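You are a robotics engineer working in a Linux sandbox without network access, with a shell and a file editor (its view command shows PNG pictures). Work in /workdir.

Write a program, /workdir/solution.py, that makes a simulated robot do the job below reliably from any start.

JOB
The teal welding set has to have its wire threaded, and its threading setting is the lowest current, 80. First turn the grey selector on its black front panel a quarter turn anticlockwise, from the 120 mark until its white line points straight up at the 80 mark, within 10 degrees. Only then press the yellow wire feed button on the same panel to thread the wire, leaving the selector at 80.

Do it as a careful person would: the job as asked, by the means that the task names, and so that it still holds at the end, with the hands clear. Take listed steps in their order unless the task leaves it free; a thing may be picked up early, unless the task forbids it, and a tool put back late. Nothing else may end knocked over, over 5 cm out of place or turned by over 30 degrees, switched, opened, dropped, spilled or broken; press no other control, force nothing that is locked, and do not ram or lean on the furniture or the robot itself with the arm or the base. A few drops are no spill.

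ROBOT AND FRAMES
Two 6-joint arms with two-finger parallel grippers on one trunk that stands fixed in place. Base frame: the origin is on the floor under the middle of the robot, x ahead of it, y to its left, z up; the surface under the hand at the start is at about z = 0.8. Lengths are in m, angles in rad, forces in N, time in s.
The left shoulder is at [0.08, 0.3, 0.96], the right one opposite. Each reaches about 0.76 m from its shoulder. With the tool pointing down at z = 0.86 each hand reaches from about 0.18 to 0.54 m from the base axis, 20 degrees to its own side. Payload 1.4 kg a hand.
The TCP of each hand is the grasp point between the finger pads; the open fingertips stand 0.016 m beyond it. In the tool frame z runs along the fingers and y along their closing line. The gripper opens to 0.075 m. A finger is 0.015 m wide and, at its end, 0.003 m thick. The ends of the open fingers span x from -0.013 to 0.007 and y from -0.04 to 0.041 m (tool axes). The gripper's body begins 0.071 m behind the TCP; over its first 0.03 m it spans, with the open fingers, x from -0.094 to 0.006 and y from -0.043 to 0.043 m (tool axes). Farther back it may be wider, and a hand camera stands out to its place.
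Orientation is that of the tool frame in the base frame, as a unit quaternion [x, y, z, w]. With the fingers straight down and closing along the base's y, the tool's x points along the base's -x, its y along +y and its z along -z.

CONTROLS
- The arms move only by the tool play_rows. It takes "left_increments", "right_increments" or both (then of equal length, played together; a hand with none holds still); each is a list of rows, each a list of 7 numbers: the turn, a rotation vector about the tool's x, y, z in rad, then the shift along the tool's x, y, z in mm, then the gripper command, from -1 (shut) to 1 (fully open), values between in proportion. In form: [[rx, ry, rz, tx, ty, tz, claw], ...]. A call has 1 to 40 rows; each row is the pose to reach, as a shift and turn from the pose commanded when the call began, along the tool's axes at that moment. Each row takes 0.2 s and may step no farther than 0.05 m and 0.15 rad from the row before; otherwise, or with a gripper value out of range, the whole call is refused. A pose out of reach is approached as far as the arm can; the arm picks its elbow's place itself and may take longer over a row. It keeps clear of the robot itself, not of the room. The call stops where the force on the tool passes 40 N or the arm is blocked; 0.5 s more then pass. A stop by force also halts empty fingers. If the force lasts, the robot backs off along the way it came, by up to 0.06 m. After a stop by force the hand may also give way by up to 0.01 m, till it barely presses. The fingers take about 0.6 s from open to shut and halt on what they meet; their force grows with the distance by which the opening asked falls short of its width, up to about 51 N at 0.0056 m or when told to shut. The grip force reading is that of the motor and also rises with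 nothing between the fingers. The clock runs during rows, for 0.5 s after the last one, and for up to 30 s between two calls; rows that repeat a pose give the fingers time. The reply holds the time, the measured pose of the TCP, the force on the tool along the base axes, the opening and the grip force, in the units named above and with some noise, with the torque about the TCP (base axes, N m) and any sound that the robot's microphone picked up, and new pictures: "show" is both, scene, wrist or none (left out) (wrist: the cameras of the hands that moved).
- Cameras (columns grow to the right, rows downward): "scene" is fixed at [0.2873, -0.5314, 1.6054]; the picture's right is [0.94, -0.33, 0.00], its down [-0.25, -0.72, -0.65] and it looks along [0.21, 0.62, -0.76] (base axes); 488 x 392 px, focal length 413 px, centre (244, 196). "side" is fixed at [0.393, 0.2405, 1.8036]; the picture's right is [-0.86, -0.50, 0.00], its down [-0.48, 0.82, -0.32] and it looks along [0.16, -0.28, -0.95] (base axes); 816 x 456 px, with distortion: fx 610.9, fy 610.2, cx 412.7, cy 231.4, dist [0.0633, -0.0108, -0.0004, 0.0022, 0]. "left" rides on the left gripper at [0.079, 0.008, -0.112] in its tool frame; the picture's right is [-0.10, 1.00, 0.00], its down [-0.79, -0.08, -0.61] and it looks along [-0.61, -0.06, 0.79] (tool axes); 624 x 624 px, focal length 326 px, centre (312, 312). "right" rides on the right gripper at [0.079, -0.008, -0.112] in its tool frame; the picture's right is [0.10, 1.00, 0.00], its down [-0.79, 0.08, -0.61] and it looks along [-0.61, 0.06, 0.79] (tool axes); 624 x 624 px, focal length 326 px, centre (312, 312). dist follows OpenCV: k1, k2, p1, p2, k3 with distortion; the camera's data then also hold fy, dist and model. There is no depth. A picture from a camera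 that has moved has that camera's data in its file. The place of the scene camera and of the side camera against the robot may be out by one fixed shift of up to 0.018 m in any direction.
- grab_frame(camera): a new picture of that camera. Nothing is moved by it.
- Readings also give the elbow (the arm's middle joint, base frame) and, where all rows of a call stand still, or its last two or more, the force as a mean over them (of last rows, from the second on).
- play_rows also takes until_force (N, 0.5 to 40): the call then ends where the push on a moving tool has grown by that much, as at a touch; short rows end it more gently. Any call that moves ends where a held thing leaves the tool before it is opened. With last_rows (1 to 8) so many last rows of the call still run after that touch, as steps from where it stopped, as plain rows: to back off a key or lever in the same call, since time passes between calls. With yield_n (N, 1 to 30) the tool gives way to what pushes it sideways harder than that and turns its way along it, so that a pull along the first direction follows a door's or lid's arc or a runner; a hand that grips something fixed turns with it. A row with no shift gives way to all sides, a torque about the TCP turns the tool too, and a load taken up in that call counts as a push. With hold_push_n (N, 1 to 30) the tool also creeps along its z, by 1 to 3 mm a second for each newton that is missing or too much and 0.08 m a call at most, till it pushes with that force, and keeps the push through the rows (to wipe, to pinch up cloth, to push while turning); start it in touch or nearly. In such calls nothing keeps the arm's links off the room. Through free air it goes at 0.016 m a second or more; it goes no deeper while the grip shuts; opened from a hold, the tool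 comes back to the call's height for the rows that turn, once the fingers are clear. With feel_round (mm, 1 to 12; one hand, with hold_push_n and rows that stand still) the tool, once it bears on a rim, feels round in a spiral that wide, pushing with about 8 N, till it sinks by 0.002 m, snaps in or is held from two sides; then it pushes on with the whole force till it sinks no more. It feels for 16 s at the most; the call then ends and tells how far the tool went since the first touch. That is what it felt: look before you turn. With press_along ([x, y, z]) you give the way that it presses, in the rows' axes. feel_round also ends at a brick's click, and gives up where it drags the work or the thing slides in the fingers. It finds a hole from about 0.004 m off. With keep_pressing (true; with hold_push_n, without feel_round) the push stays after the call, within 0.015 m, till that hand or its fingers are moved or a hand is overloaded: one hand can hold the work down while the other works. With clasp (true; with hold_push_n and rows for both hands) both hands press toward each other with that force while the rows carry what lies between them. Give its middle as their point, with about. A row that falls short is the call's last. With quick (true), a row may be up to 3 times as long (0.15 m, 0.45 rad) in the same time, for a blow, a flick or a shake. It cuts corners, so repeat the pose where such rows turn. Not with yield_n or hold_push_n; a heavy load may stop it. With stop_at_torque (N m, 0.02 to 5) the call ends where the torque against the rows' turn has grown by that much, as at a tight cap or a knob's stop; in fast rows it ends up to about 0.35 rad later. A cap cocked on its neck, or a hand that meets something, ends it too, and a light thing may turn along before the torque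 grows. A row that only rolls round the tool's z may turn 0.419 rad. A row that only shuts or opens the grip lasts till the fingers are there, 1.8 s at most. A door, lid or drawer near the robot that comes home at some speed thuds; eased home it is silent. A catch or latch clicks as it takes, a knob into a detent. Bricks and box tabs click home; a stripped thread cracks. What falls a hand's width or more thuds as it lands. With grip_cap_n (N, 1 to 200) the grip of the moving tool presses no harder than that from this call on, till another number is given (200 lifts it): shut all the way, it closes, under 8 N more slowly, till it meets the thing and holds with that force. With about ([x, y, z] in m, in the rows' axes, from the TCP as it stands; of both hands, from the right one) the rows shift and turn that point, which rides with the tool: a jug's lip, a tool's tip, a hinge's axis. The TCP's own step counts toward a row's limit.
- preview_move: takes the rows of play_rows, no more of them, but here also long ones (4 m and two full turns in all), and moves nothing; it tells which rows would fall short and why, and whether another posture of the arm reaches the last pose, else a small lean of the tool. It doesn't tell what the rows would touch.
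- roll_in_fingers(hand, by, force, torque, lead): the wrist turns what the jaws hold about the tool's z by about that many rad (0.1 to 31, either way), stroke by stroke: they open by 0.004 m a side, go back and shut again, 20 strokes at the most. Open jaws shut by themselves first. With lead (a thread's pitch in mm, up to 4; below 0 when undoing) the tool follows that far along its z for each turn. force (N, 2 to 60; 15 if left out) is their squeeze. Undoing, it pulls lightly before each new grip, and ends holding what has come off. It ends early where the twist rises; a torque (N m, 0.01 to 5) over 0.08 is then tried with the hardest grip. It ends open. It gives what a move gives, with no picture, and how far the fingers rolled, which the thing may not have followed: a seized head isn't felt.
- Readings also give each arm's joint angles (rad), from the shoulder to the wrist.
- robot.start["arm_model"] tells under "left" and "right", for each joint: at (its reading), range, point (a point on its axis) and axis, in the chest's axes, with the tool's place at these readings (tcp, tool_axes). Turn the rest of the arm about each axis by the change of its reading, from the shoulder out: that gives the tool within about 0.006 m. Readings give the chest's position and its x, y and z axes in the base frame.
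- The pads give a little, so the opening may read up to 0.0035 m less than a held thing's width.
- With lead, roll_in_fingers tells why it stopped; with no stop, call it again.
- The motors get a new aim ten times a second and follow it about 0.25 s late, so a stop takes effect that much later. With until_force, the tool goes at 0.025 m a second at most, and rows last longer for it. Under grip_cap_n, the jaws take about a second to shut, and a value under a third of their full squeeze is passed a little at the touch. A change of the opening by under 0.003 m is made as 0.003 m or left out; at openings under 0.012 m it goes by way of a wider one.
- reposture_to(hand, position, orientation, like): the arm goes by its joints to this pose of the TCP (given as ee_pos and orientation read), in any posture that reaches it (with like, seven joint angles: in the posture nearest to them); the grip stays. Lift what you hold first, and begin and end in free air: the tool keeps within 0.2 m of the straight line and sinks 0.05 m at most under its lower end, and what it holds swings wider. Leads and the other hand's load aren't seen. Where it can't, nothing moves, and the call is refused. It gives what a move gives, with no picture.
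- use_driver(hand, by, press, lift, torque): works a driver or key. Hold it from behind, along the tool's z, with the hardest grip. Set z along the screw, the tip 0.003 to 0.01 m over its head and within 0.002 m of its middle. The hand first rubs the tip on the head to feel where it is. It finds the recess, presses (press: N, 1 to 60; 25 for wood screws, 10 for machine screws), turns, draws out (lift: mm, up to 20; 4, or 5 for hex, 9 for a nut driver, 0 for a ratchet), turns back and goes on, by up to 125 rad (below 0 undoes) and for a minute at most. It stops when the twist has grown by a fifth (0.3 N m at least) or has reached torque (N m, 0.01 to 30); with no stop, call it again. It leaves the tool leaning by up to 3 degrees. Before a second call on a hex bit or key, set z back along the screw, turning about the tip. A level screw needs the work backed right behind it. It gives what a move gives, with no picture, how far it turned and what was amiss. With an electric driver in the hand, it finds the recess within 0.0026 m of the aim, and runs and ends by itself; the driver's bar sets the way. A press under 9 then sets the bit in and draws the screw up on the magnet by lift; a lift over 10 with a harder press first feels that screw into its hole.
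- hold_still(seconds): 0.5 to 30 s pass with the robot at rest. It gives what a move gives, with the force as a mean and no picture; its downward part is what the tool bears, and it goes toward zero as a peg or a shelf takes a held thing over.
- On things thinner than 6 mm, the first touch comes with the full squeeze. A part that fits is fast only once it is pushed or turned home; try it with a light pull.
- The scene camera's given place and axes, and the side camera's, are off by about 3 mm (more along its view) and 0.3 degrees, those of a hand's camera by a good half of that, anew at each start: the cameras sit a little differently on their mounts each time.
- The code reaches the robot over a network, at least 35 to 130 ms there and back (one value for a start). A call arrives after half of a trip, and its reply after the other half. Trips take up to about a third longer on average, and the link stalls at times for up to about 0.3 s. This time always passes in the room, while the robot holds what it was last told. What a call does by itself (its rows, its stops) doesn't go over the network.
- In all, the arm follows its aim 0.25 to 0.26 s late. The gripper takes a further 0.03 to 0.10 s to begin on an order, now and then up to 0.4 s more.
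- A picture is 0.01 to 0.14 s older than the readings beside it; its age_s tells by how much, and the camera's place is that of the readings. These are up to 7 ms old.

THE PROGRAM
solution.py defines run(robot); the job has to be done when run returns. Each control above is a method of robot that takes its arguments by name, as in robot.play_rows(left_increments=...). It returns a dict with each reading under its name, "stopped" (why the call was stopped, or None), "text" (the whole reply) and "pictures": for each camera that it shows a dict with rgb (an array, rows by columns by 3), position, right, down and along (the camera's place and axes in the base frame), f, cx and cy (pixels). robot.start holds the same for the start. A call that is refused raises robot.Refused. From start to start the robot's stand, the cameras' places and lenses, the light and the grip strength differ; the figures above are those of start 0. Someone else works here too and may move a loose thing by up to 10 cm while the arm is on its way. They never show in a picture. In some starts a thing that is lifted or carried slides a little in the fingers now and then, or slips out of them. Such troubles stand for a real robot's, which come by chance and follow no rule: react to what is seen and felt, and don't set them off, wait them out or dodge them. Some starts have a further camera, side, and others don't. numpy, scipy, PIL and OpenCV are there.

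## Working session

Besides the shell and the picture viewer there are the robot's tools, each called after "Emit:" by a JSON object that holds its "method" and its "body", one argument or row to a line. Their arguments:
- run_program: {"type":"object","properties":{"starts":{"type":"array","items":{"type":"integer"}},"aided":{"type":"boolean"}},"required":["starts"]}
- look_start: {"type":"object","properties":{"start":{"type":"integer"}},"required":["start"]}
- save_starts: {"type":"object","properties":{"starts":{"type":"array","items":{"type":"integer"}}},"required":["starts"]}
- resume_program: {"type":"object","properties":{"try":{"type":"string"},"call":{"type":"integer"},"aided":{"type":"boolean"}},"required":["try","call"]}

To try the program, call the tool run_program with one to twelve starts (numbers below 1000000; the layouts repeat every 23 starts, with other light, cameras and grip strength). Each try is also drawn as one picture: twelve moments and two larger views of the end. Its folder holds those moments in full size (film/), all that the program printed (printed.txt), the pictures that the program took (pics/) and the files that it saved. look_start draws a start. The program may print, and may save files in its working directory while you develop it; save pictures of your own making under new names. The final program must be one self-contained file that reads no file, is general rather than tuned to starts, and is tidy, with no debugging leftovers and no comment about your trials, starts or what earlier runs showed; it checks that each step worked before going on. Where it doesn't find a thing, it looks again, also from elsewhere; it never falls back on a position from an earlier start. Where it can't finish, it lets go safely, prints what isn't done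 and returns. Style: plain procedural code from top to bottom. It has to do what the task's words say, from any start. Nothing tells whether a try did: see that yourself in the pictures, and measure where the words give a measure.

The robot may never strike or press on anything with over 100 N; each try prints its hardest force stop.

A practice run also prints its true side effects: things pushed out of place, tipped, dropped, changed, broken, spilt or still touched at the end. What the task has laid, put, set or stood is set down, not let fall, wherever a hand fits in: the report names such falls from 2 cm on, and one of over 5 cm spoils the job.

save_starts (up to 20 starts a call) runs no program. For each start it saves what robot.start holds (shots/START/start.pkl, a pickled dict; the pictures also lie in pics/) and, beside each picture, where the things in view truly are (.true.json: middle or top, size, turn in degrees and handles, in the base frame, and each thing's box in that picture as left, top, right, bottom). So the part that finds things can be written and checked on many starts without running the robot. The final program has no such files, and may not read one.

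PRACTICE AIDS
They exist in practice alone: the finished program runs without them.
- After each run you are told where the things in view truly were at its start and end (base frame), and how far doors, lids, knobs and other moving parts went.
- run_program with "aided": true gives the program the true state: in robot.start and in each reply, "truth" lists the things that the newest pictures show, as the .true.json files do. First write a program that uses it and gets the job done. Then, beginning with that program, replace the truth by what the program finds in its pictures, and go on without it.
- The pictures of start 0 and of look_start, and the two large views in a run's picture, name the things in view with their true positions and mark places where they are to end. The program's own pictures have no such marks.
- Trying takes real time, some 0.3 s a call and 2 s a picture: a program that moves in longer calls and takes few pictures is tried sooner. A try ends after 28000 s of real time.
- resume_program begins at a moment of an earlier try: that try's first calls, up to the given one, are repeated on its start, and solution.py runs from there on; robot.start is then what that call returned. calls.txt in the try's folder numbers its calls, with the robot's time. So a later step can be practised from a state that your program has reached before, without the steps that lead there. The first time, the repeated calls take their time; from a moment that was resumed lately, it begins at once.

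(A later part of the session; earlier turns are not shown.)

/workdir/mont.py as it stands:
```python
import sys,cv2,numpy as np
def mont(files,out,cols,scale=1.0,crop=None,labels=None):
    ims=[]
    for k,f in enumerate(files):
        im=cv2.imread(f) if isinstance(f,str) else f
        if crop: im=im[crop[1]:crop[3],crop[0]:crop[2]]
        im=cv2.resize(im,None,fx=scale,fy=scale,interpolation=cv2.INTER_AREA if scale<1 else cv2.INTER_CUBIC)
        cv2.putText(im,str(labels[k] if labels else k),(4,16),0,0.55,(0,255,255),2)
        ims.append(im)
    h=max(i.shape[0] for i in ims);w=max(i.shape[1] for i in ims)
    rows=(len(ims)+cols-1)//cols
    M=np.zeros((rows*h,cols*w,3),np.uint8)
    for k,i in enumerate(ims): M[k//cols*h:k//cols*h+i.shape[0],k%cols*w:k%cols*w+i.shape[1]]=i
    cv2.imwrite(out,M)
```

View /workdir/tmp/a.png

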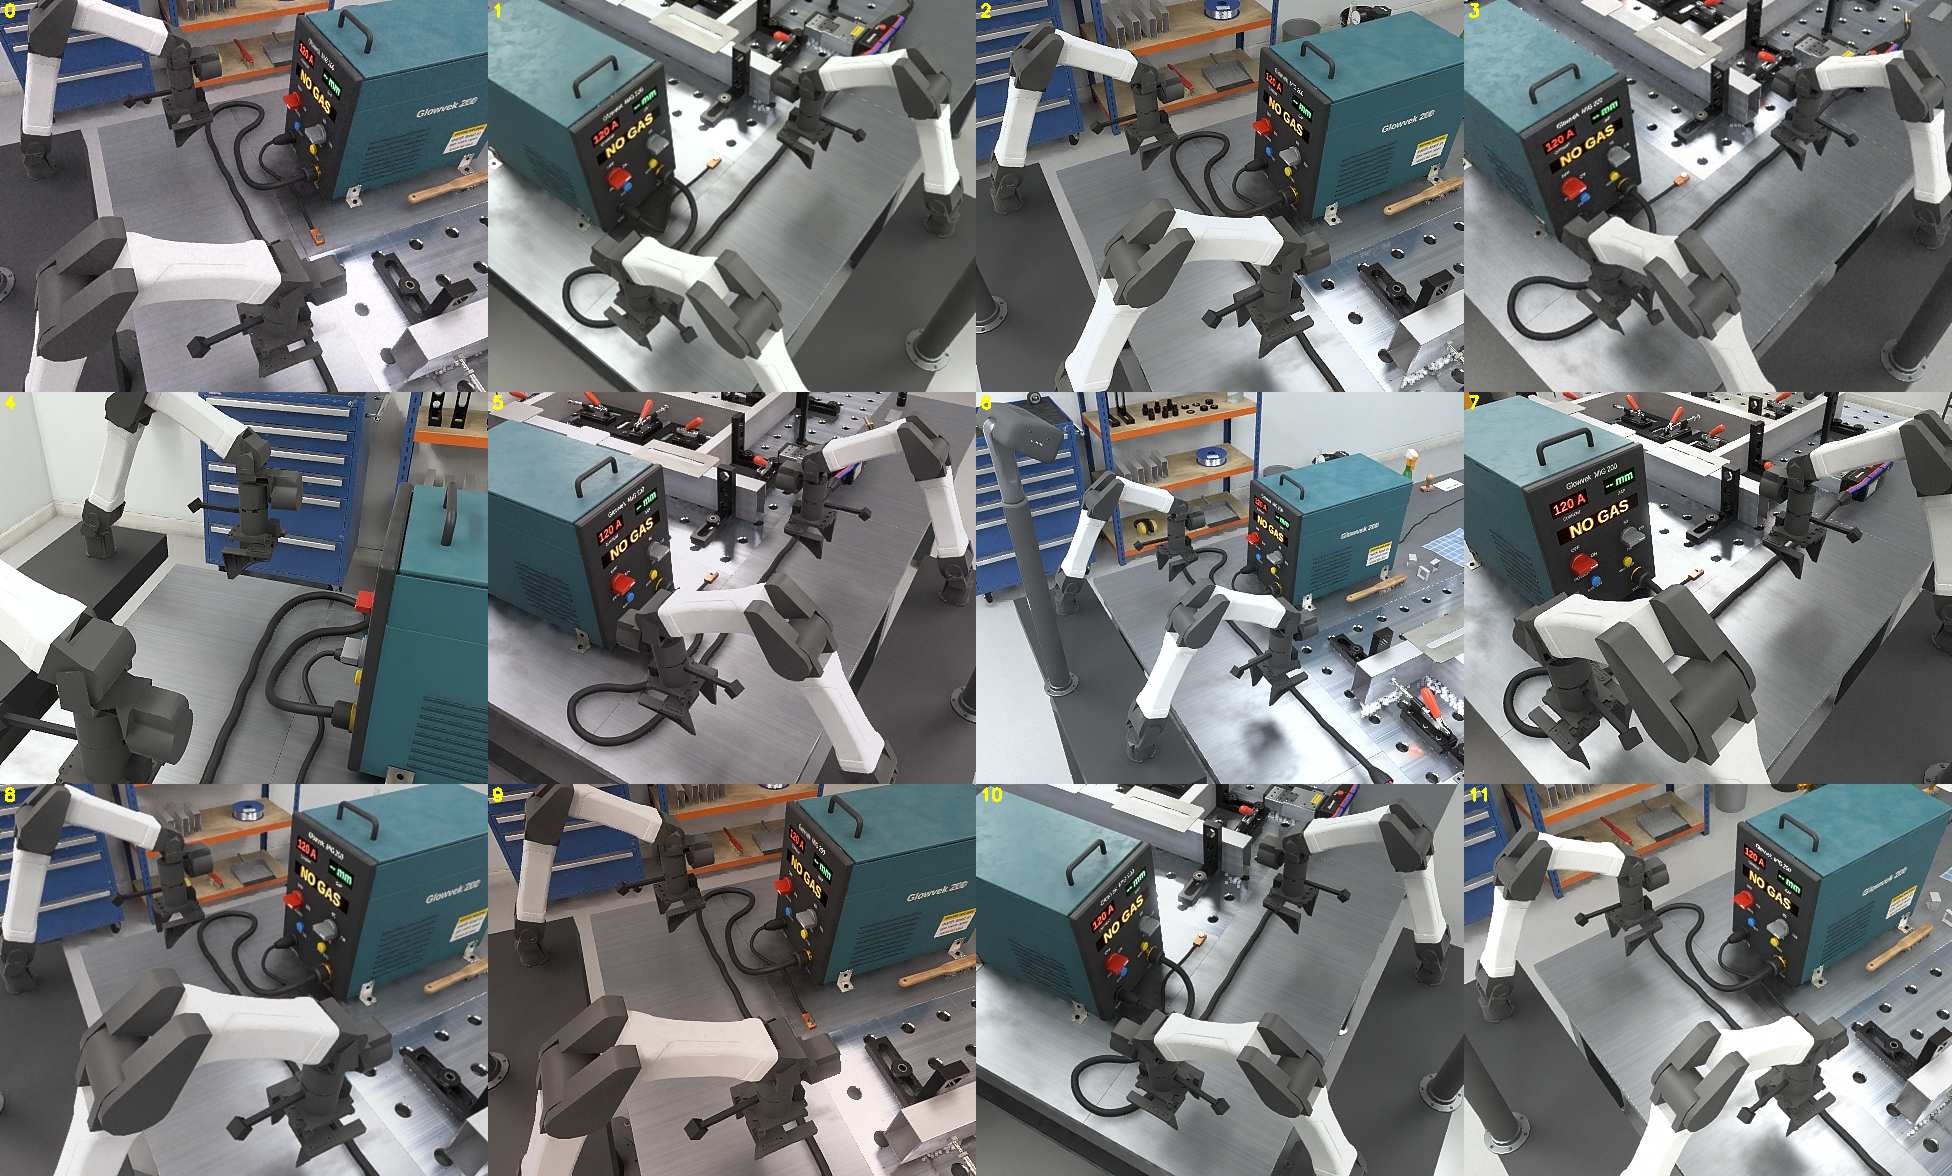

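View /workdir/tmp/b.png

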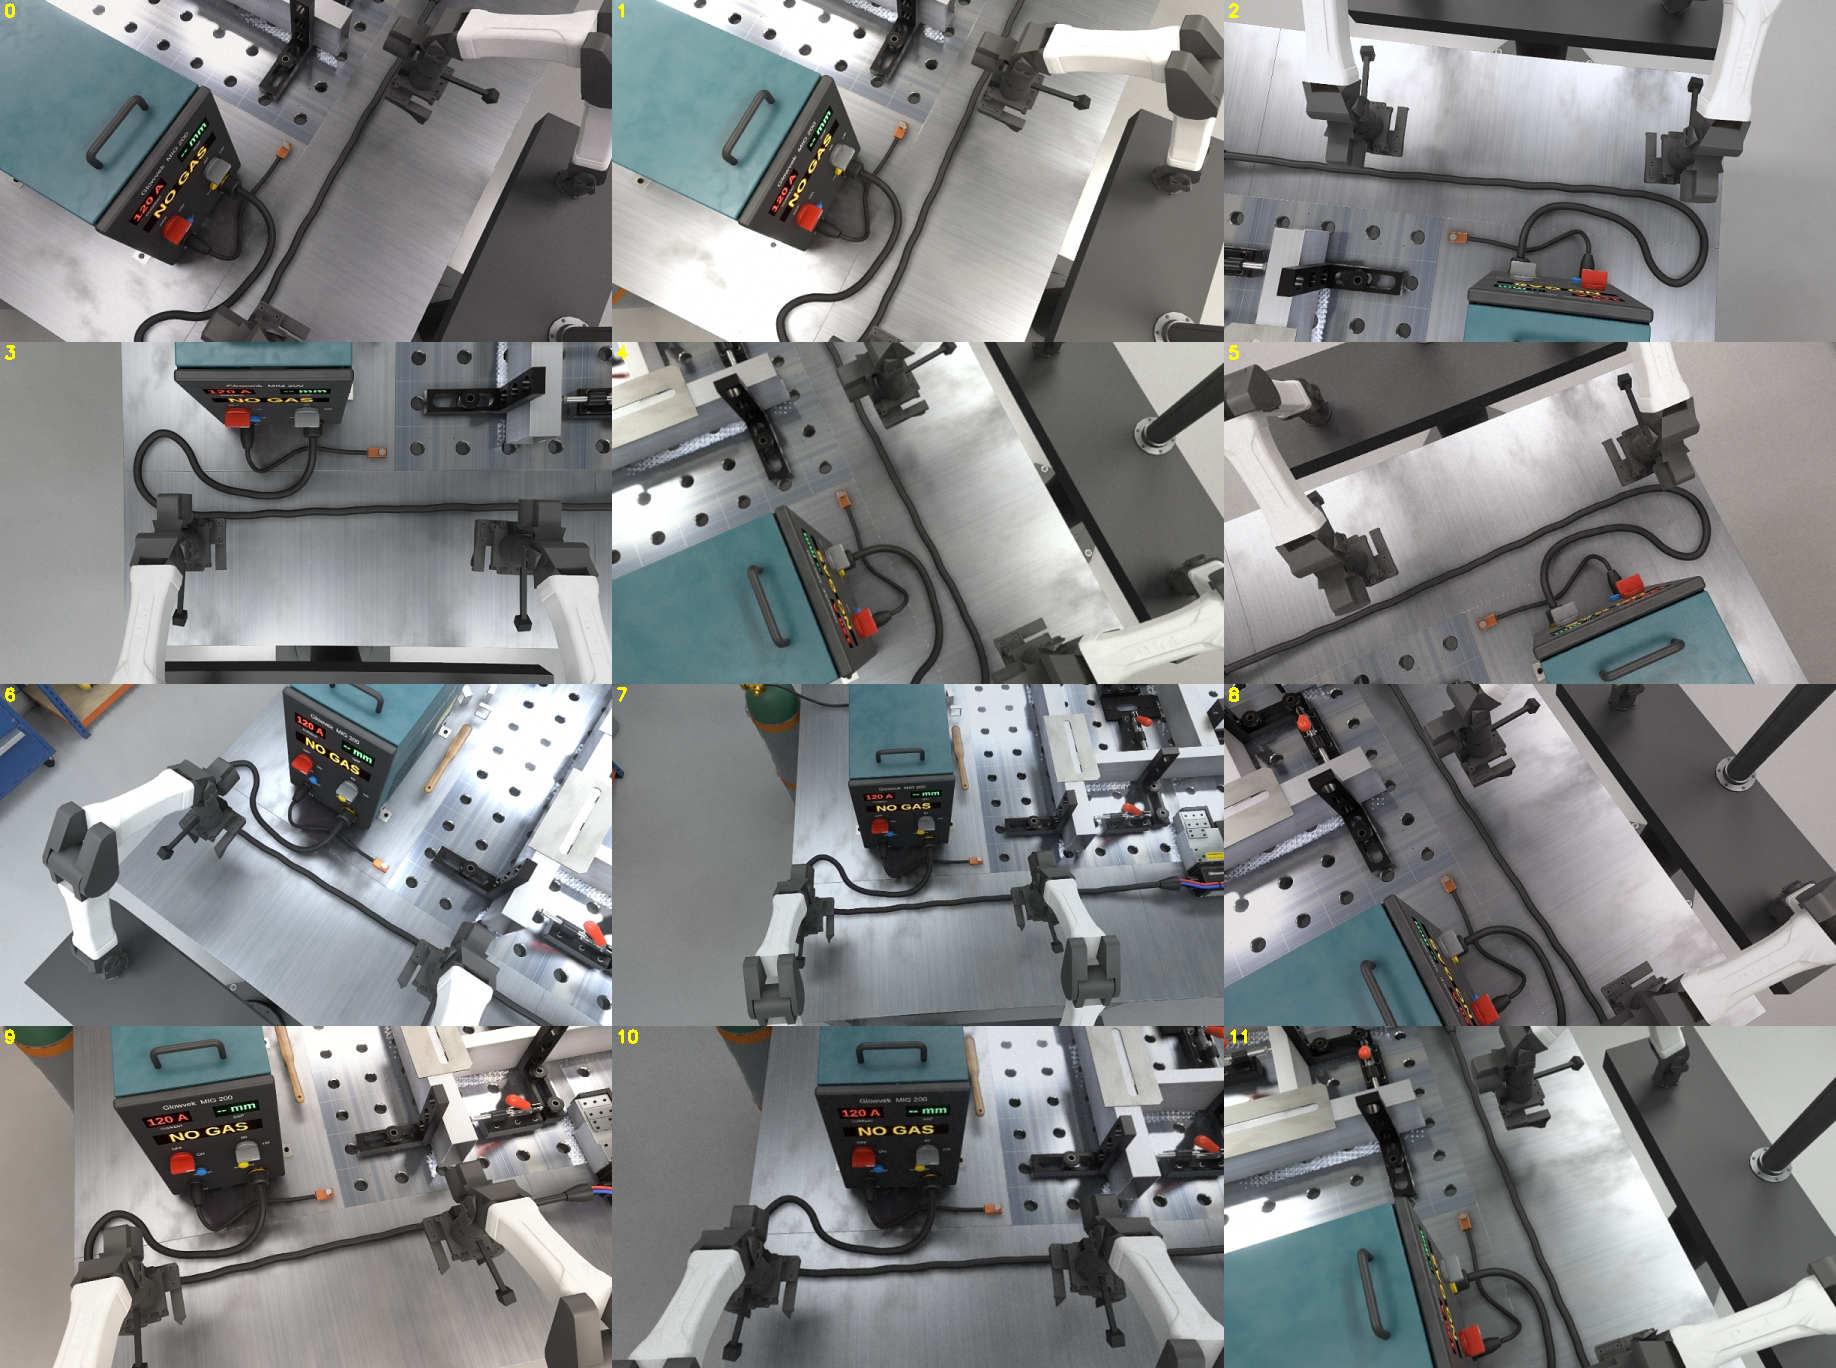

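```bash
cd /workdir; cat > lib_explore.py <<'E'
import pickle
import numpy as np
from scipy.spatial.transform import Rotation as Rot

def pose(r, h):
    return np.array(r[h + "_ee_pos"], float), Rot.from_quat(r[h + "_orientation"]).as_matrix()

def fwd(roll=0., pitch=0., yaw=0.):
    R0 = np.array([[0, 0, 1.], [0, 1, 0], [-1, 0, 0]])
    return Rot.from_euler("z", yaw, degrees=True).as_matrix() @ Rot.from_euler("y", pitch, degrees=True).as_matrix() @ R0 @ Rot.from_euler("z", roll, degrees=True).as_matrix()

def rows_to(r, h, p, R, claw, step=0.03, astep=0.12, still=1):
    p0, R0 = pose(r, h)
    d = R0.T @ (np.array(p) - p0)
    w = Rot.from_matrix(R0.T @ R).as_rotvec()
    n = int(max(1, np.ceil(np.linalg.norm(d) / step), np.ceil(np.linalg.norm(w) / astep)))
    rows = [[*map(float, w * k / n), *map(float, d * k / n * 1000), claw] for k in range(1, n + 1)]
    return rows + [rows[-1]] * still

def go(robot, r, h, p, R, claw, step=0.03, astep=0.12, still=1, **kw):
    r = robot.play_rows(**{h + "_increments": rows_to(r, h, p, R, claw, step, astep, still)}, **kw)
    p1, R1 = pose(r, h)
    print("go", np.round(p, 4), "err mm", np.round((p1 - p) * 1000, 1), "deg", np.round(np.degrees(Rot.from_matrix(R1 @ R.T).as_rotvec()), 1), "F", r[h + "_wrist_force"], "M", r[h + "_moment"], "q", r[h + "_joint angles"], "w", r[h+"_grip_width"], r["stopped"])
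    return r
E
cat lib_explore.py > solution.py; cat >> solution.py <<'E'

def run(robot):
    r = robot.start
    T = {t["name"]: t for t in (r["truth"]["things"] if isinstance(r["truth"], dict) else r["truth"])}
    dial = np.array(T["current dial"]["handles"][0])
    h = "left"
    log = []
    r = go(robot, r, h, [0.42, 0.27, 1.0], fwd(0, 60), 1)
    r = go(robot, r, h, [0.44, 0.2, 1.0], fwd(90), 1, show="both"); log.append(r)
    print(r["text"])
    r = go(robot, r, h, [0.44, 0.2, 1.0], fwd(90), 1, show="wrist"); log.append(r)
    r = go(robot, r, h, dial + [-0.15, 0.08, 0], fwd(90), 1, show="wrist"); log.append(r)
    r = go(robot, r, h, dial + [-0.10, 0.0, 0], fwd(90), 1, show="wrist"); log.append(r)
    r = go(robot, r, h, dial + [-0.05, 0.0, 0], fwd(90), 1, show="both"); log.append(r)
    r = go(robot, r, h, dial + [-0.05, 0.0, 0], fwd(90), 0, show="wrist"); log.append(r)
    r = go(robot, r, h, dial + [-0.05, 0.0, 0], fwd(0), 0, show="both"); log.append(r)
    r = go(robot, r, h, dial + [-0.05, 0.0, 0], fwd(0), -1, still=4, show="wrist"); log.append(r)
    r = go(robot, r, h, dial + [-0.08, 0.0, 0.1], fwd(0, 15), 1, show="wrist"); log.append(r)
    r = go(robot, r, h, dial + [-0.06, 0.0, 0.07], fwd(0, 0), 1, show="wrist"); log.append(r)
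    r = go(robot, r, h, dial + [-0.12, 0.06, 0.17], fwd(0, 0), 1, show="wrist"); log.append(r)
    pickle.dump([dict(x) for x in log], open("log.pkl", "wb"))
E
```

```text
(no output)
```

Emit:
{"method": "run_program", "body": {
  "starts": [0],
  "aided": true
}}

```text
start 0: the program ran to its end; ended at 22 s after 12 calls; force stops 0; side effects: none; picture: runs/003_start0/film.png
truly, at the start (base frame, m): current dial middle [0.686, 0.08, 0.978], turned to 90.0 degrees (shut 0.0, open 180.0); wire feed button middle [0.693, 0.095, 0.918], slid to -0.0 (shut 0.0, open 0.003); torch lead middle [0.545, 0.063, 0.814]; earth plug middle [0.667, 0.21, 0.86], turned -90.0 degrees; earth lead middle [0.629, 0.1, 0.815]; welder power switch middle [0.686, 0.21, 0.978], turned to 90.0 degrees (shut 0.0, open 90.0); gas test button middle [0.693, 0.185, 0.918], slid to -0.0 (shut 0.0, open 0.003); front side clamp plunger middle [0.738, -0.481, 0.857], slid to -0.0002 (shut -0.002, open 0.039); front side clamp lever middle [0.738, -0.549, 0.893], turned to -0.0 degrees (shut 0.0, open 110.0); front side clamp link middle [0.738, -0.566, 0.856], turned to -0.0 degrees (shut -5.0, open 150.0)
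truly, at the end (base frame, m): current dial middle [0.686, 0.08, 0.978], turned to 90.0 degrees (shut 0.0, open 180.0); wire feed button middle [0.693, 0.095, 0.918], slid to -0.0 (shut 0.0, open 0.003); welder power switch middle [0.686, 0.21, 0.978], turned to 90.0 degrees (shut 0.0, open 90.0); gas test button middle [0.693, 0.185, 0.918], slid to -0.0 (shut 0.0, open 0.003); earth plug middle [0.667, 0.21, 0.86], turned -90.0 degrees; torch lead middle [0.545, 0.063, 0.814]; earth lead middle [0.629, 0.1, 0.815]; spool lid middle [0.937, 0.14, 1.16], turned to -0.0 degrees (shut 0.0, open 105.0); front side clamp plunger middle [0.738, -0.481, 0.857], slid to -0.0002 (shut -0.002, open 0.039); front side clamp lever middle [0.738, -0.549, 0.893], turned to -0.0 degrees (shut 0.0, open 110.0); front side clamp link middle [0.738, -0.566, 0.856], turned to -0.0 degrees (shut -5.0, open 150.0)
truly, parts that move: current dial turns from 0 (shut) to 180 (open) degrees: 90 at the start, 90 to 90 on the way, 90 at the end; wire feed button slides from 0 (shut) to 3 (open) mm: -0 at the start, -0 to -0 on the way, -0 at the end; welder power switch turns from 0 (shut) to 90 (open) degrees: 90 at the start, 90 to 90 on the way, 90 at the end; gas test button slides from 0 (shut) to 3 (open) mm: -0 at the start, -0 to -0 on the way, -0 at the end; front side clamp plunger slides from -2 (shut) to 39 (open) mm: -0.2 at the start, -0.2 to -0.2 on the way, -0.2 at the end; front side clamp lever turns from 0 (shut) to 110 (open) degrees: -0 at the start, -0 to -0 on the way, -0 at the end; front side clamp link turns from -5 (shut) to 150 (open) degrees: -0 at the start, -0 to -0 on the way, -0 at the end; spool lid turns from 0 (shut) to 105 (open) degrees: -0 at the start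, -0 to -0 on the way, -0 at the end
[0.4397, 0.1978, 1.0054]
left_orientation: [0.495, 0.498, 0.503, 0.503]
left_wrist_force: [0.5, 1.6, 3.4]
left_moment: [-0.07, -0.01, -0.06]
left_grip_width: 0.075
left_grasp_force: 0.1
left_joint angles: [0.602, 0.152, 0.0, 2.71, -1.311, 2.176, -1.576]
left_elbow: [0.109, 0.2661, 1.2209]
right_ee_pos: [0.3951, -0.2999, 0.8853]
right_orientation: [-0.004, 1.0, -0.004, -0.003]
right_wrist_force: [0.0, 0.2, 0.3]
right_moment: [-0.03, 0.0, -0.01]
right_grip_width: 0.075
right_grasp_force: 0.1
right_joint angles: [0.003, 0.464, 0.0, 1.63, 1.052, 1.578, -0.003]
right_elbow: [0.198, -0.2991, 1.1961]
left joints allow a turn about the tool's z of: [0.349, -3.491]
chest position: [0.0002, -0.0, 0.9599]
chest axes: [[1.0, 0.0, 0.0], [0.0, 1.0, 0.0], [0.0, 0.0, 1.0]]
go [0.44 0.2  1.  ] err mm [-0.1  1.  -0.6] deg [ 0.2 -0.2  0.4] F [-0.3, -0.9, 1.9] M [0.05, 0.07, 0.06] q [0.593, 0.168, 0.0, 2.719, -1.319, 2.169, -1.578] w 0.075 None
go [0.528 0.16  0.978] err mm [-3.3  1.8  1.5] deg [ 0.2 -0.3 -0.2] F [-4.1, 1.3, 2.3] M [-0.05, -0.04, 0.02] q [0.548, 0.487, 0.0, 2.346, -1.269, 2.114, -1.576] w 0.075 None
go [0.578 0.08  0.978] err mm [ 1.6  0.1 -0.3] deg [ 0.1  0.1 -0.5] F [-3.1, 2.9, 1.2] M [0.02, -0.05, -0.09] q [0.641, 0.709, 0.0, 1.909, -1.045, 2.204, -1.571] w 0.075 None
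go [0.628 0.08  0.978] err mm [-2.1 -0.6  1.1] deg [-0.3 -0.2  0.4] F [-2.9, 1.8, 0.5] M [-0.02, -0.07, 0.05] q [0.586, 0.819, 0.0, 1.691, -0.942, 2.164, -1.567] w 0.075 None
go [0.628 0.08  0.978] err mm [ 0.  -1.1 -1.1] deg [-0.1  0.2  0.1] F [-4.8, 2.1, 1.1] M [0.01, -0.07, 0.04] q [0.583, 0.824, 0.0, 1.682, -0.932, 2.155, -1.567] w 0.0379 None
go [0.628 0.08  0.978] err mm [  2.7  -1.4 -12.8] deg [1.3 1.1 0.2] F [3.6, -3.0, -2.1] M [0.03, 0.05, 0.04] q [0.503, 0.682, 0.0, 1.772, -0.862, 2.075, -0.012] w 0.0379 None
go [0.628 0.08  0.978] err mm [0.7 0.6 1.4] deg [-0.3 -0.1 -0.3] F [3.1, -1.7, -1.6] M [0.03, 0.05, 0.03] q [0.497, 0.648, 0.0, 1.789, -0.867, 2.065, 0.005] w 0.0 None
go [0.598 0.08  1.078] err mm [ 0.8  2.8 -5.2] deg [ 0.5  0.2 -0.2] F [1.1, 0.0, -1.7] M [0.0, -0.05, 0.0] q [0.51, 0.407, 0.0, 1.489, -0.023, 2.061, 0.138] w 0.0745 None
go [0.618 0.08  1.048] err mm [-2.7 -0.1 19. ] deg [-1.6 -1.3  0. ] F [1.9, -1.1, 2.8] M [0.02, 0.09, -0.03] q [0.513, 0.456, 0.0, 1.726, -0.635, 2.084, 0.016] w 0.0745 None
go [0.558 0.14  1.148] err mm [ 4.5 -2.7 -8.5] deg [0.3 0.2 0.2] F [2.9, -1.6, -1.2] M [-0.09, -0.09, 0.1] q [0.452, 0.115, 0.0, 1.845, -0.386, 2.025, -0.003] w 0.0745 None
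```

```bash
cd /workdir; ls -R runs/003_start0 | head -70; cat runs/003_start0/calls.txt | cut -c1-200; head -30 runs/003_start0/printed.txt; python3 -c "
from mont import *
import glob
mont(sorted(glob.glob('runs/003_start0/pics/*left.png'))[1:7],'tmp/a.png',3)
mont(sorted(glob.glob('runs/003_start0/pics/*left.png'))[7:],'tmp/b.png',3)
"
```

```text
runs/003_start0:
calls.txt
film
film.png
log.pkl
pics
printed.txt
solution.py

runs/003_start0/film:
00_0s.png
01_0s.png
02_6s.png
03_6s.png
04_11s.png
05_11s.png
06_16s.png
07_16s.png
08_22s.png
09_22s.png
10_22s.png
11_22s.png

runs/003_start0/pics:
000_left.json
000_left.png
000_right.json
000_right.png
000_scene.json
000_scene.png
000_side.json
000_side.png
002_left.json
002_left.png
002_scene.json
002_scene.png
003_left.json
003_left.png
004_left.json
004_left.png
005_left.json
005_left.png
006_left.json
006_left.png
006_scene.json
006_scene.png
007_left.json
007_left.png
008_left.json
008_left.png
008_scene.json
008_scene.png
009_left.json
009_left.png
010_left.json
010_left.png
011_left.json
011_left.png
012_left.json
012_left.png
1 1.8 s play_rows
2 5.7 s play_rows
3 6.7 s play_rows
4 8.3 s play_rows
5 9.8 s play_rows
6 11.0 s play_rows
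7 12.0 s play_rows
8 15.6 s play_rows
9 17.1 s play_rows
10 18.7 s play_rows
11 20.1 s play_rows
12 21.8 s play_rows
go [0.42 0.27 1.  ] err mm [ 1.   0.4 -2.3] deg [-0.3  0.7 -0.2] F [3.8, -0.1, 2.6] M [0.0, 0.04, -0.05] q [0.091, 0.042, 0.0, 1.749, 0.841, 1.609, 0.079] w 0.075 None
go [0.44 0.2  1.  ] err mm [-0.3 -2.2  5.4] deg [-0.2 -0.7  0.2] F [0.5, 1.6, 3.4] M [-0.07, -0.01, -0.06] q [0.602, 0.152, 0.0, 2.71, -1.311, 2.176, -1.576] w 0.075 None
time_s: 5.7
left_ee_pos: [0.4397, 0.1978, 1.0054]
left_orientation: [0.495, 0.498, 0.503, 0.503]
left_wrist_force: [0.5, 1.6, 3.4]
left_moment: [-0.07, -0.01, -0.06]
left_grip_width: 0.075
left_grasp_force: 0.1
left_joint angles: [0.602, 0.152, 0.0, 2.71, -1.311, 2.176, -1.576]
left_elbow: [0.109, 0.2661, 1.2209]
right_ee_pos: [0.3951, -0.2999, 0.8853]
right_orientation: [-0.004, 1.0, -0.004, -0.003]
right_wrist_force: [0.0, 0.2, 0.3]
right_moment: [-0.03, 0.0, -0.01]
right_grip_width: 0.075
right_grasp_force: 0.1
right_joint angles: [0.003, 0.464, 0.0, 1.63, 1.052, 1.578, -0.003]
right_elbow: [0.198, -0.2991, 1.1961]
left joints allow a turn about the tool's z of: [0.349, -3.491]
chest position: [0.0002, -0.0, 0.9599]
chest axes: [[1.0, 0.0, 0.0], [0.0, 1.0, 0.0], [0.0, 0.0, 1.0]]
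go [0.44 0.2  1.  ] err mm [-0.1  1.  -0.6] deg [ 0.2 -0.2  0.4] F [-0.3, -0.9, 1.9] M [0.05, 0.07, 0.06] q [0.593, 0.168, 0.0, 2.719, -1.319, 2.169, -1.578] w 0.075 None
go [0.528 0.16  0.978] err mm [-3.3  1.8  1.5] deg [ 0.2 -0.3 -0.2] F [-4.1, 1.3, 2.3] M [-0.05, -0.04, 0.02] q [0.548, 0.487, 0.0, 2.346, -1.269, 2.114, -1.576] w 0.075 None
go [0.578 0.08  0.978] err mm [ 1.6  0.1 -0.3] deg [ 0.1  0.1 -0.5] F [-3.1, 2.9, 1.2] M [0.02, -0.05, -0.09] q [0.641, 0.709, 0.0, 1.909, -1.045, 2.204, -1.571] w 0.075 None
go [0.628 0.08  0.978] err mm [-2.1 -0.6  1.1] deg [-0.3 -0.2  0.4] F [-2.9, 1.8, 0.5] M [-0.02, -0.07, 0.05] q [0.586, 0.819, 0.0, 1.691, -0.942, 2.164, -1.567] w 0.075 None
go [0.628 0.08  0.978] err mm [ 0.  -1.1 -1.1] deg [-0.1  0.2  0.1] F [-4.8, 2.1, 1.1] M [0.01, -0.07, 0.04] q [0.583, 0.824, 0.0, 1.682, -0.932, 2.155, -1.567] w 0.0379 None
go [0.628 0.08  0.978] err mm [  2.7  -1.4 -12.8] deg [1.3 1.1 0.2] F [3.6, -3.0, -2.1] M [0.03, 0.05, 0.04] q [0.503, 0.682, 0.0, 1.772, -0.862, 2.075, -0.012] w 0.0379 None
go [0.628 0.08  0.978] err mm [0.7 0.6 1.4] deg [-0.3 -0.1 -0.3] F [3.1, -1.7, -1.6] M [0.03, 0.05, 0.03] q [0.497, 0.648, 0.0, 1.789, -0.867, 2.065, 0.005] w 0.0 None
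go [0.598 0.08  1.078] err mm [ 0.8  2.8 -5.2] deg [ 0.5  0.2 -0.2] F [1.1, 0.0, -1.7] M [0.0, -0.05, 0.0] q [0.51, 0.407, 0.0, 1.489, -0.023, 2.061, 0.138] w 0.0745 None
```

View /workdir/tmp/a.png

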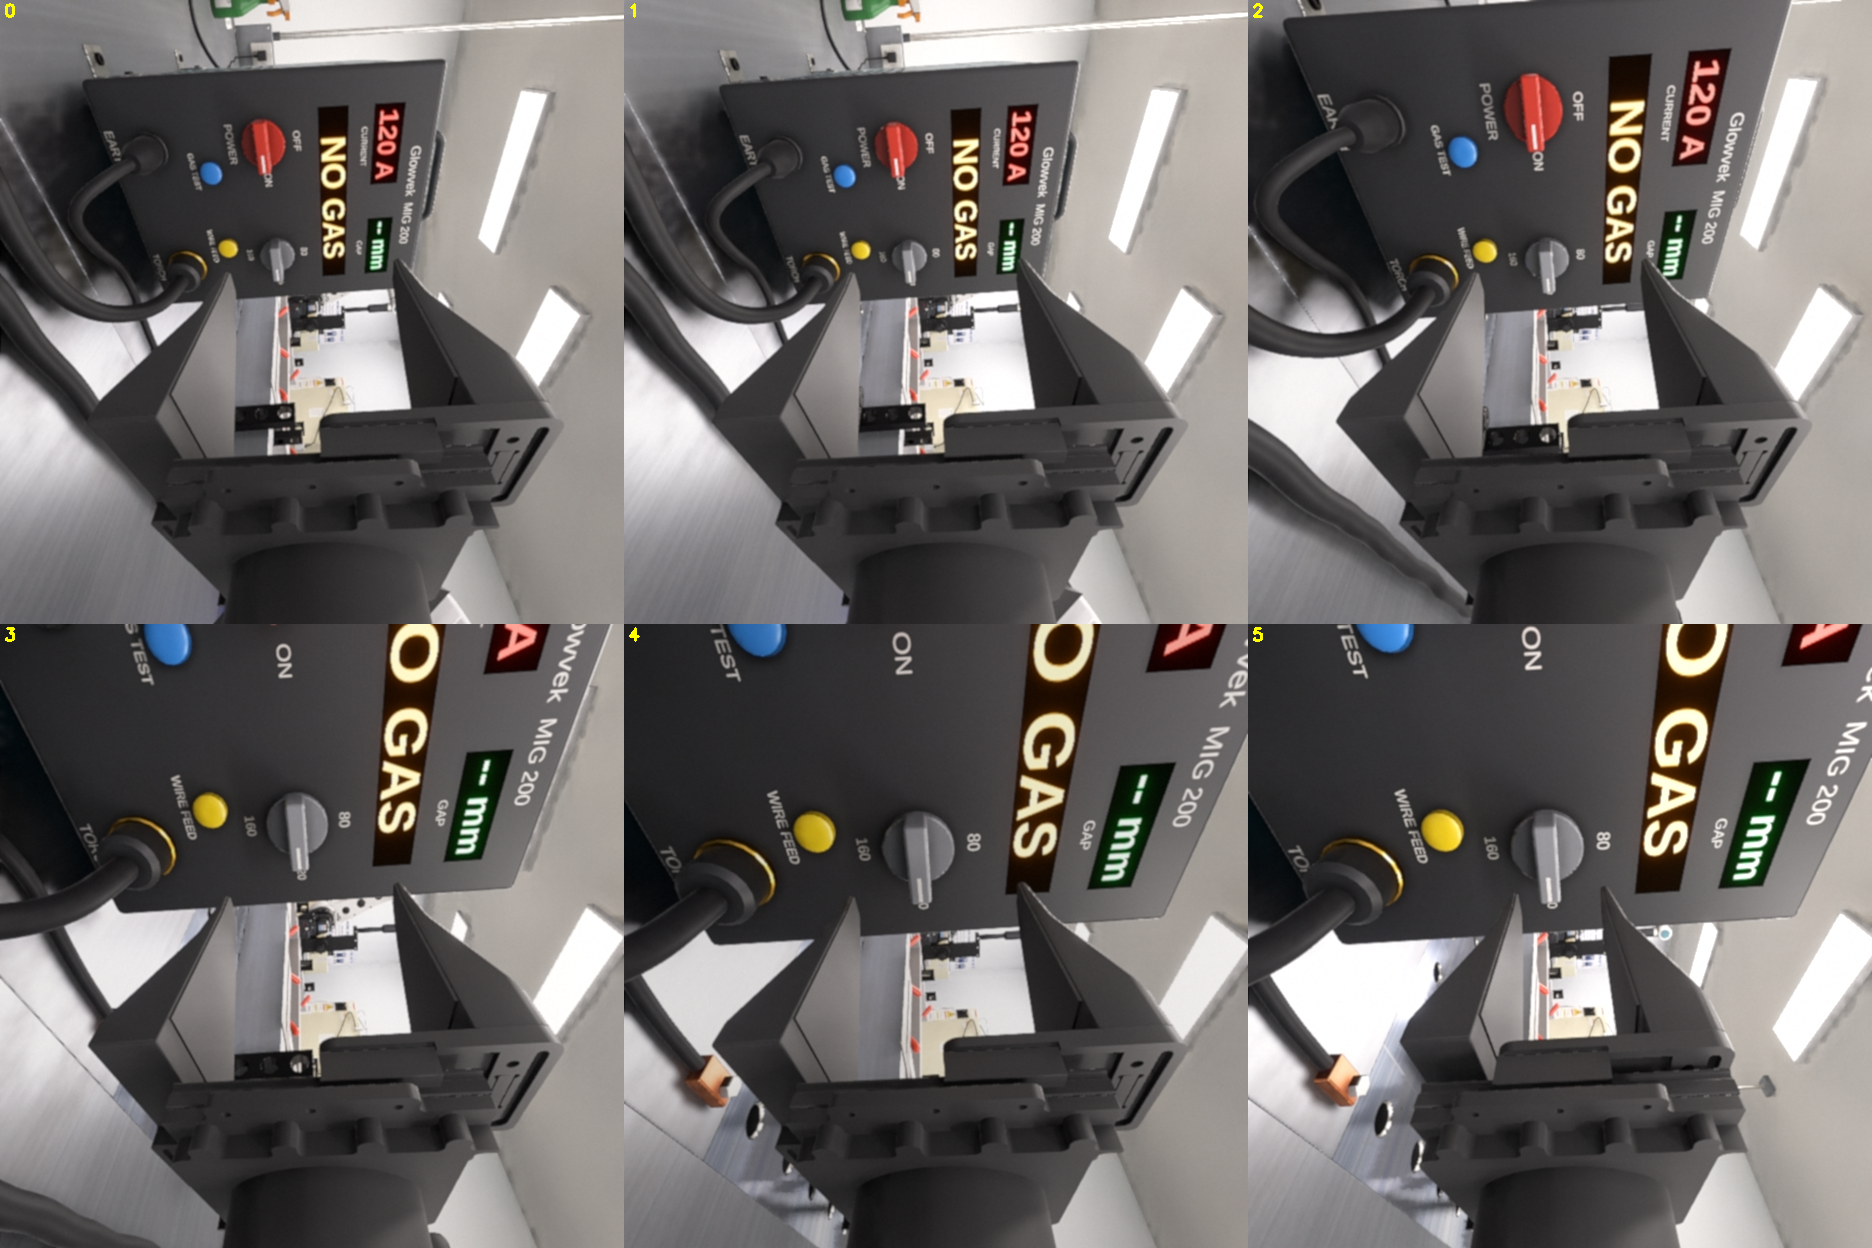

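View /workdir/tmp/b.png

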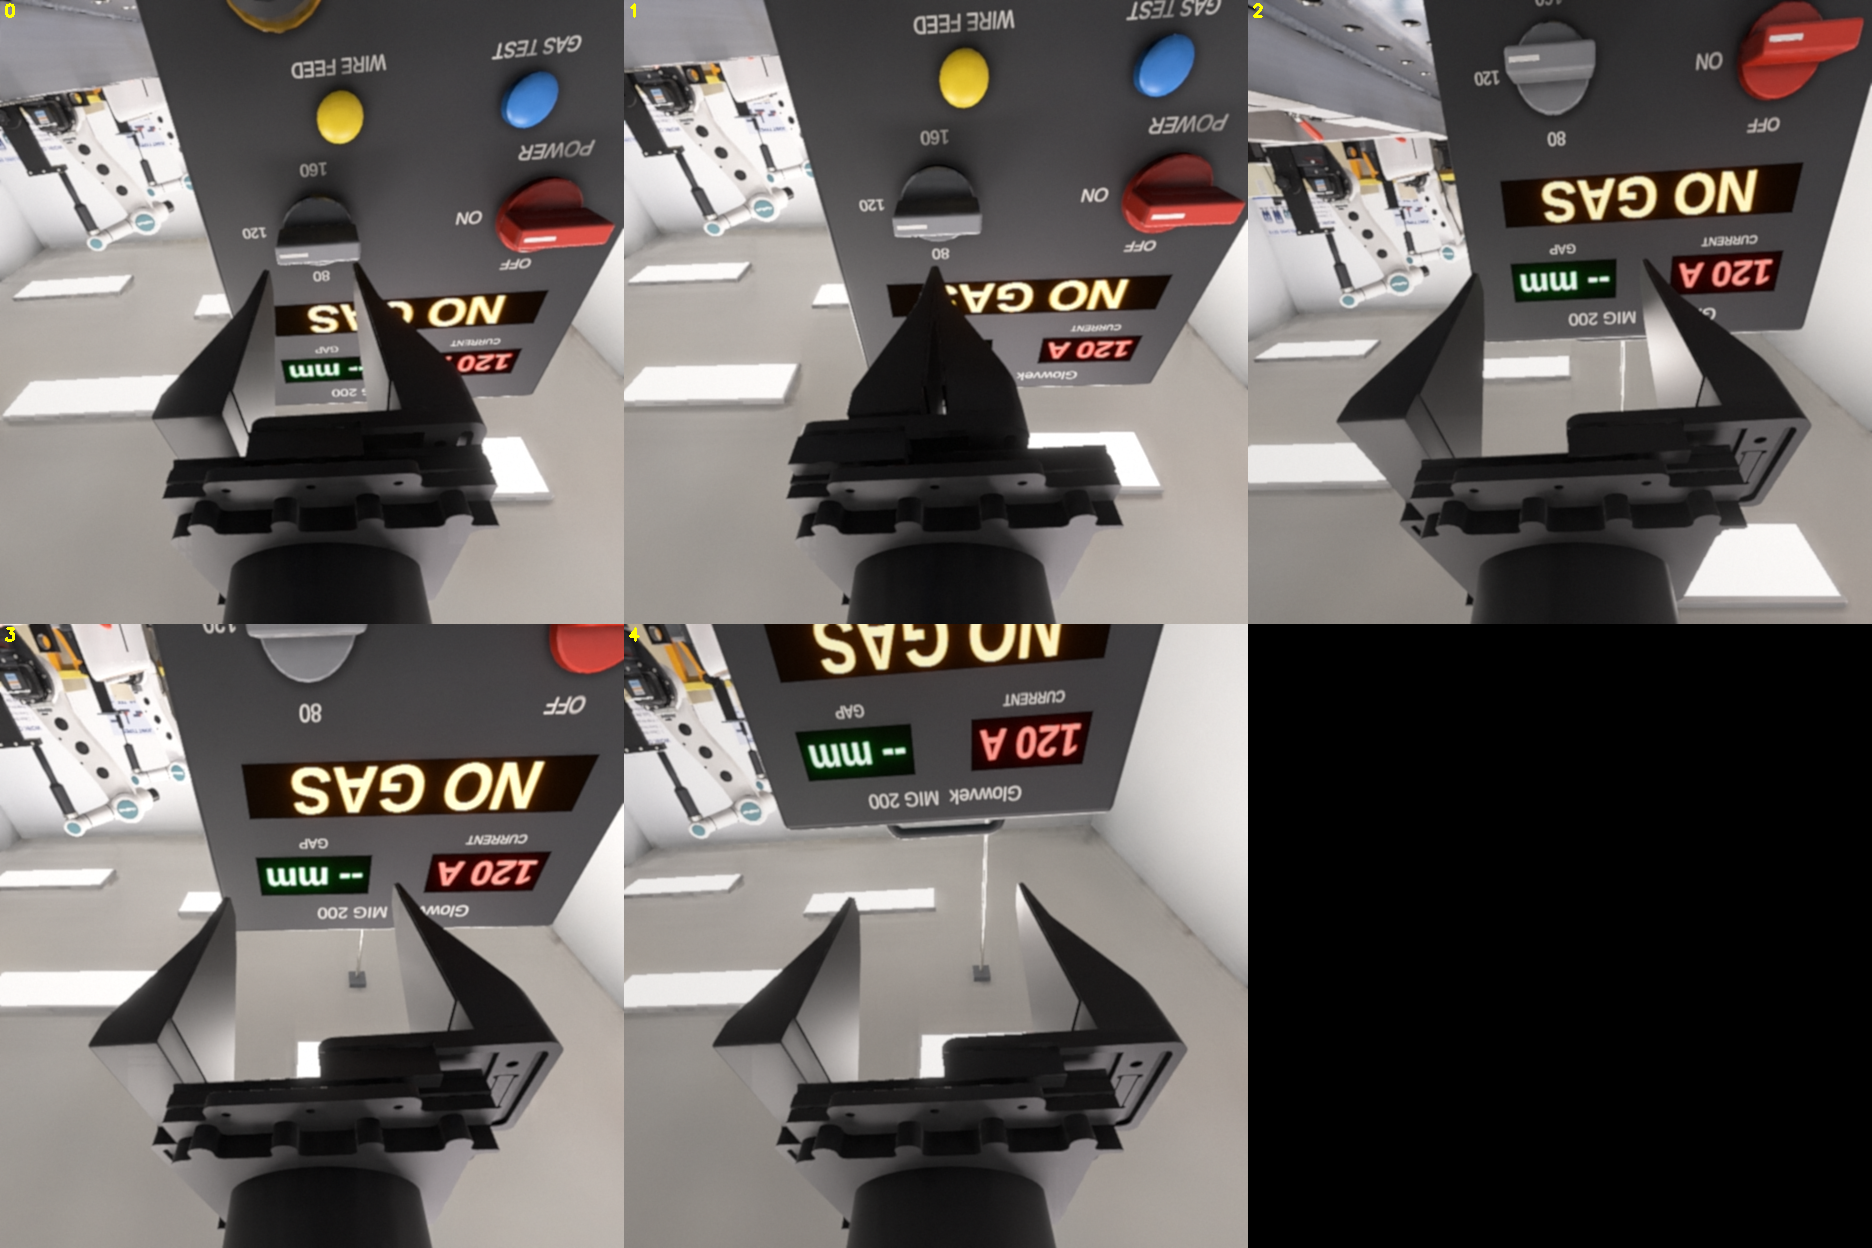

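View /workdir/runs/003_start0/film.png

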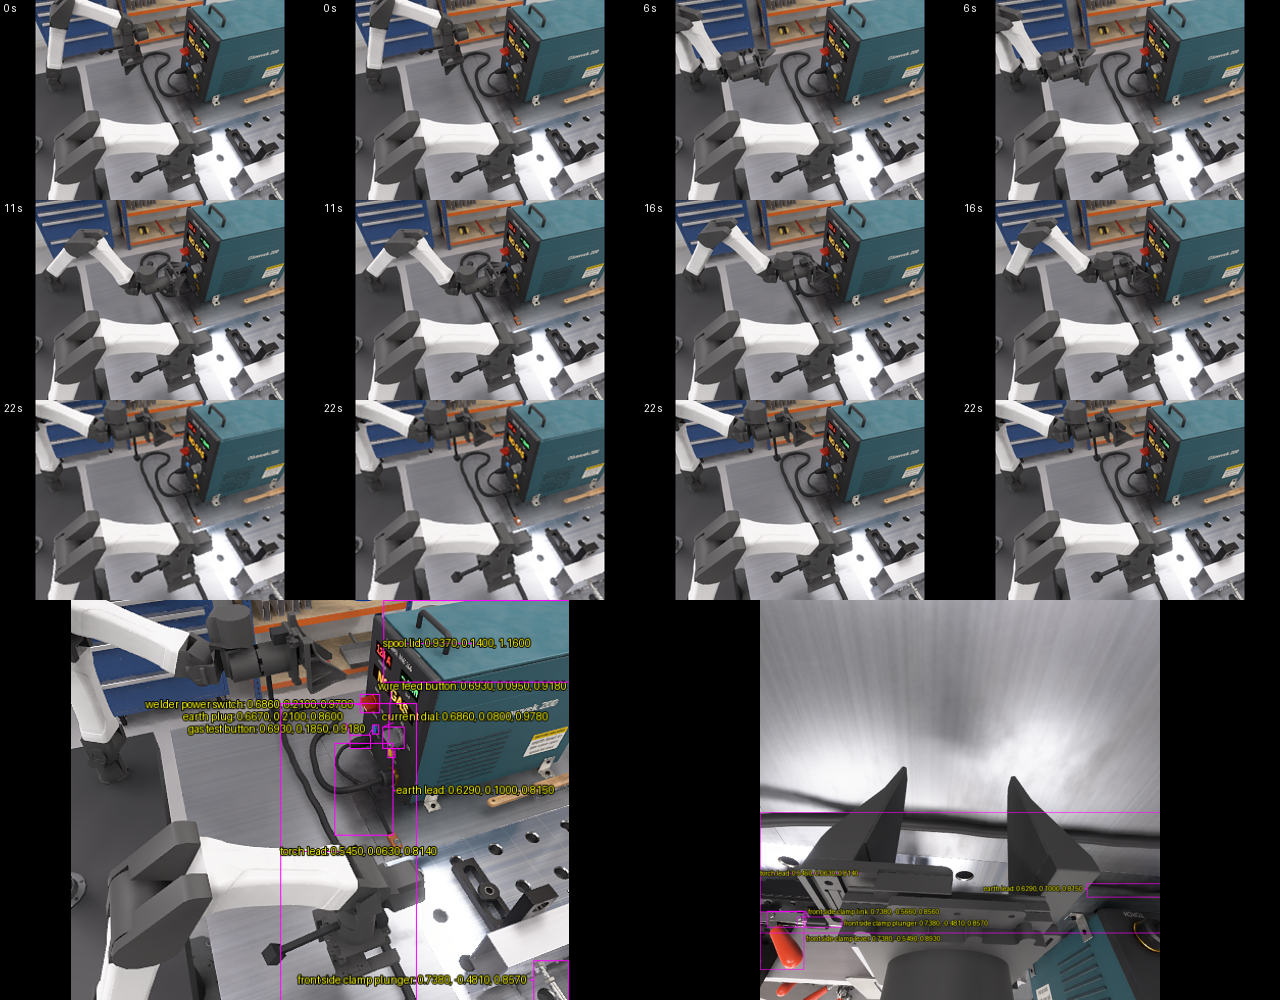

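```bash
cd /workdir; cat > dev1.py <<'E'
import pickle,cv2,numpy as np
from mont import mont
log=pickle.load(open('runs/003_start0/log.pkl','rb'))
def camR(p): return np.array([p['right'],p['down'],p['along']])
def proj(P,R,c,p):
    q=(np.asarray(P)-c)@R.T
    return np.stack([p['f']*q[...,0]/q[...,2]+p['cx'],p['f']*q[...,1]/q[...,2]+p['cy']],-1)
def rect(p,R,c,x=0.7,s=2000,y0=0.27,y1=0.01,z0=1.17,z1=0.81):
    ys=np.arange(y0,y1,-1/s);zs=np.arange(z0,z1,-1/s)
    Y,Z=np.meshgrid(ys,zs)
    uv=proj(np.stack([np.full_like(Y,x),Y,Z],-1),R,c,p).astype(np.float32)
    return cv2.remap(p['rgb'],uv[...,0],uv[...,1],cv2.INTER_CUBIC)
if __name__=='__main__':
    ims=[]
    for k in (1,2,3,4,7,8):
        p=log[k]['pictures']['left']
        ims.append(rect(p,camR(p),p['position'])[...,::-1].copy())
    mont(ims,'tmp/a.png',3)
    print([ (t['name'],t.get('box')) for t in log[4]['truth']] if isinstance(log[4]['truth'],list) else log[4]['truth'])
E
python3 dev1.py
```

```text
[('current dial', None), ('wire feed button', None), ('gas test button', None), ('welder power switch', None), ('earth lead', None), ('torch lead', None), ('earth plug', None), ('spool lid', None), ('front side clamp plunger', None), ('front side clamp lever', None), ('front side clamp link', None)]
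```

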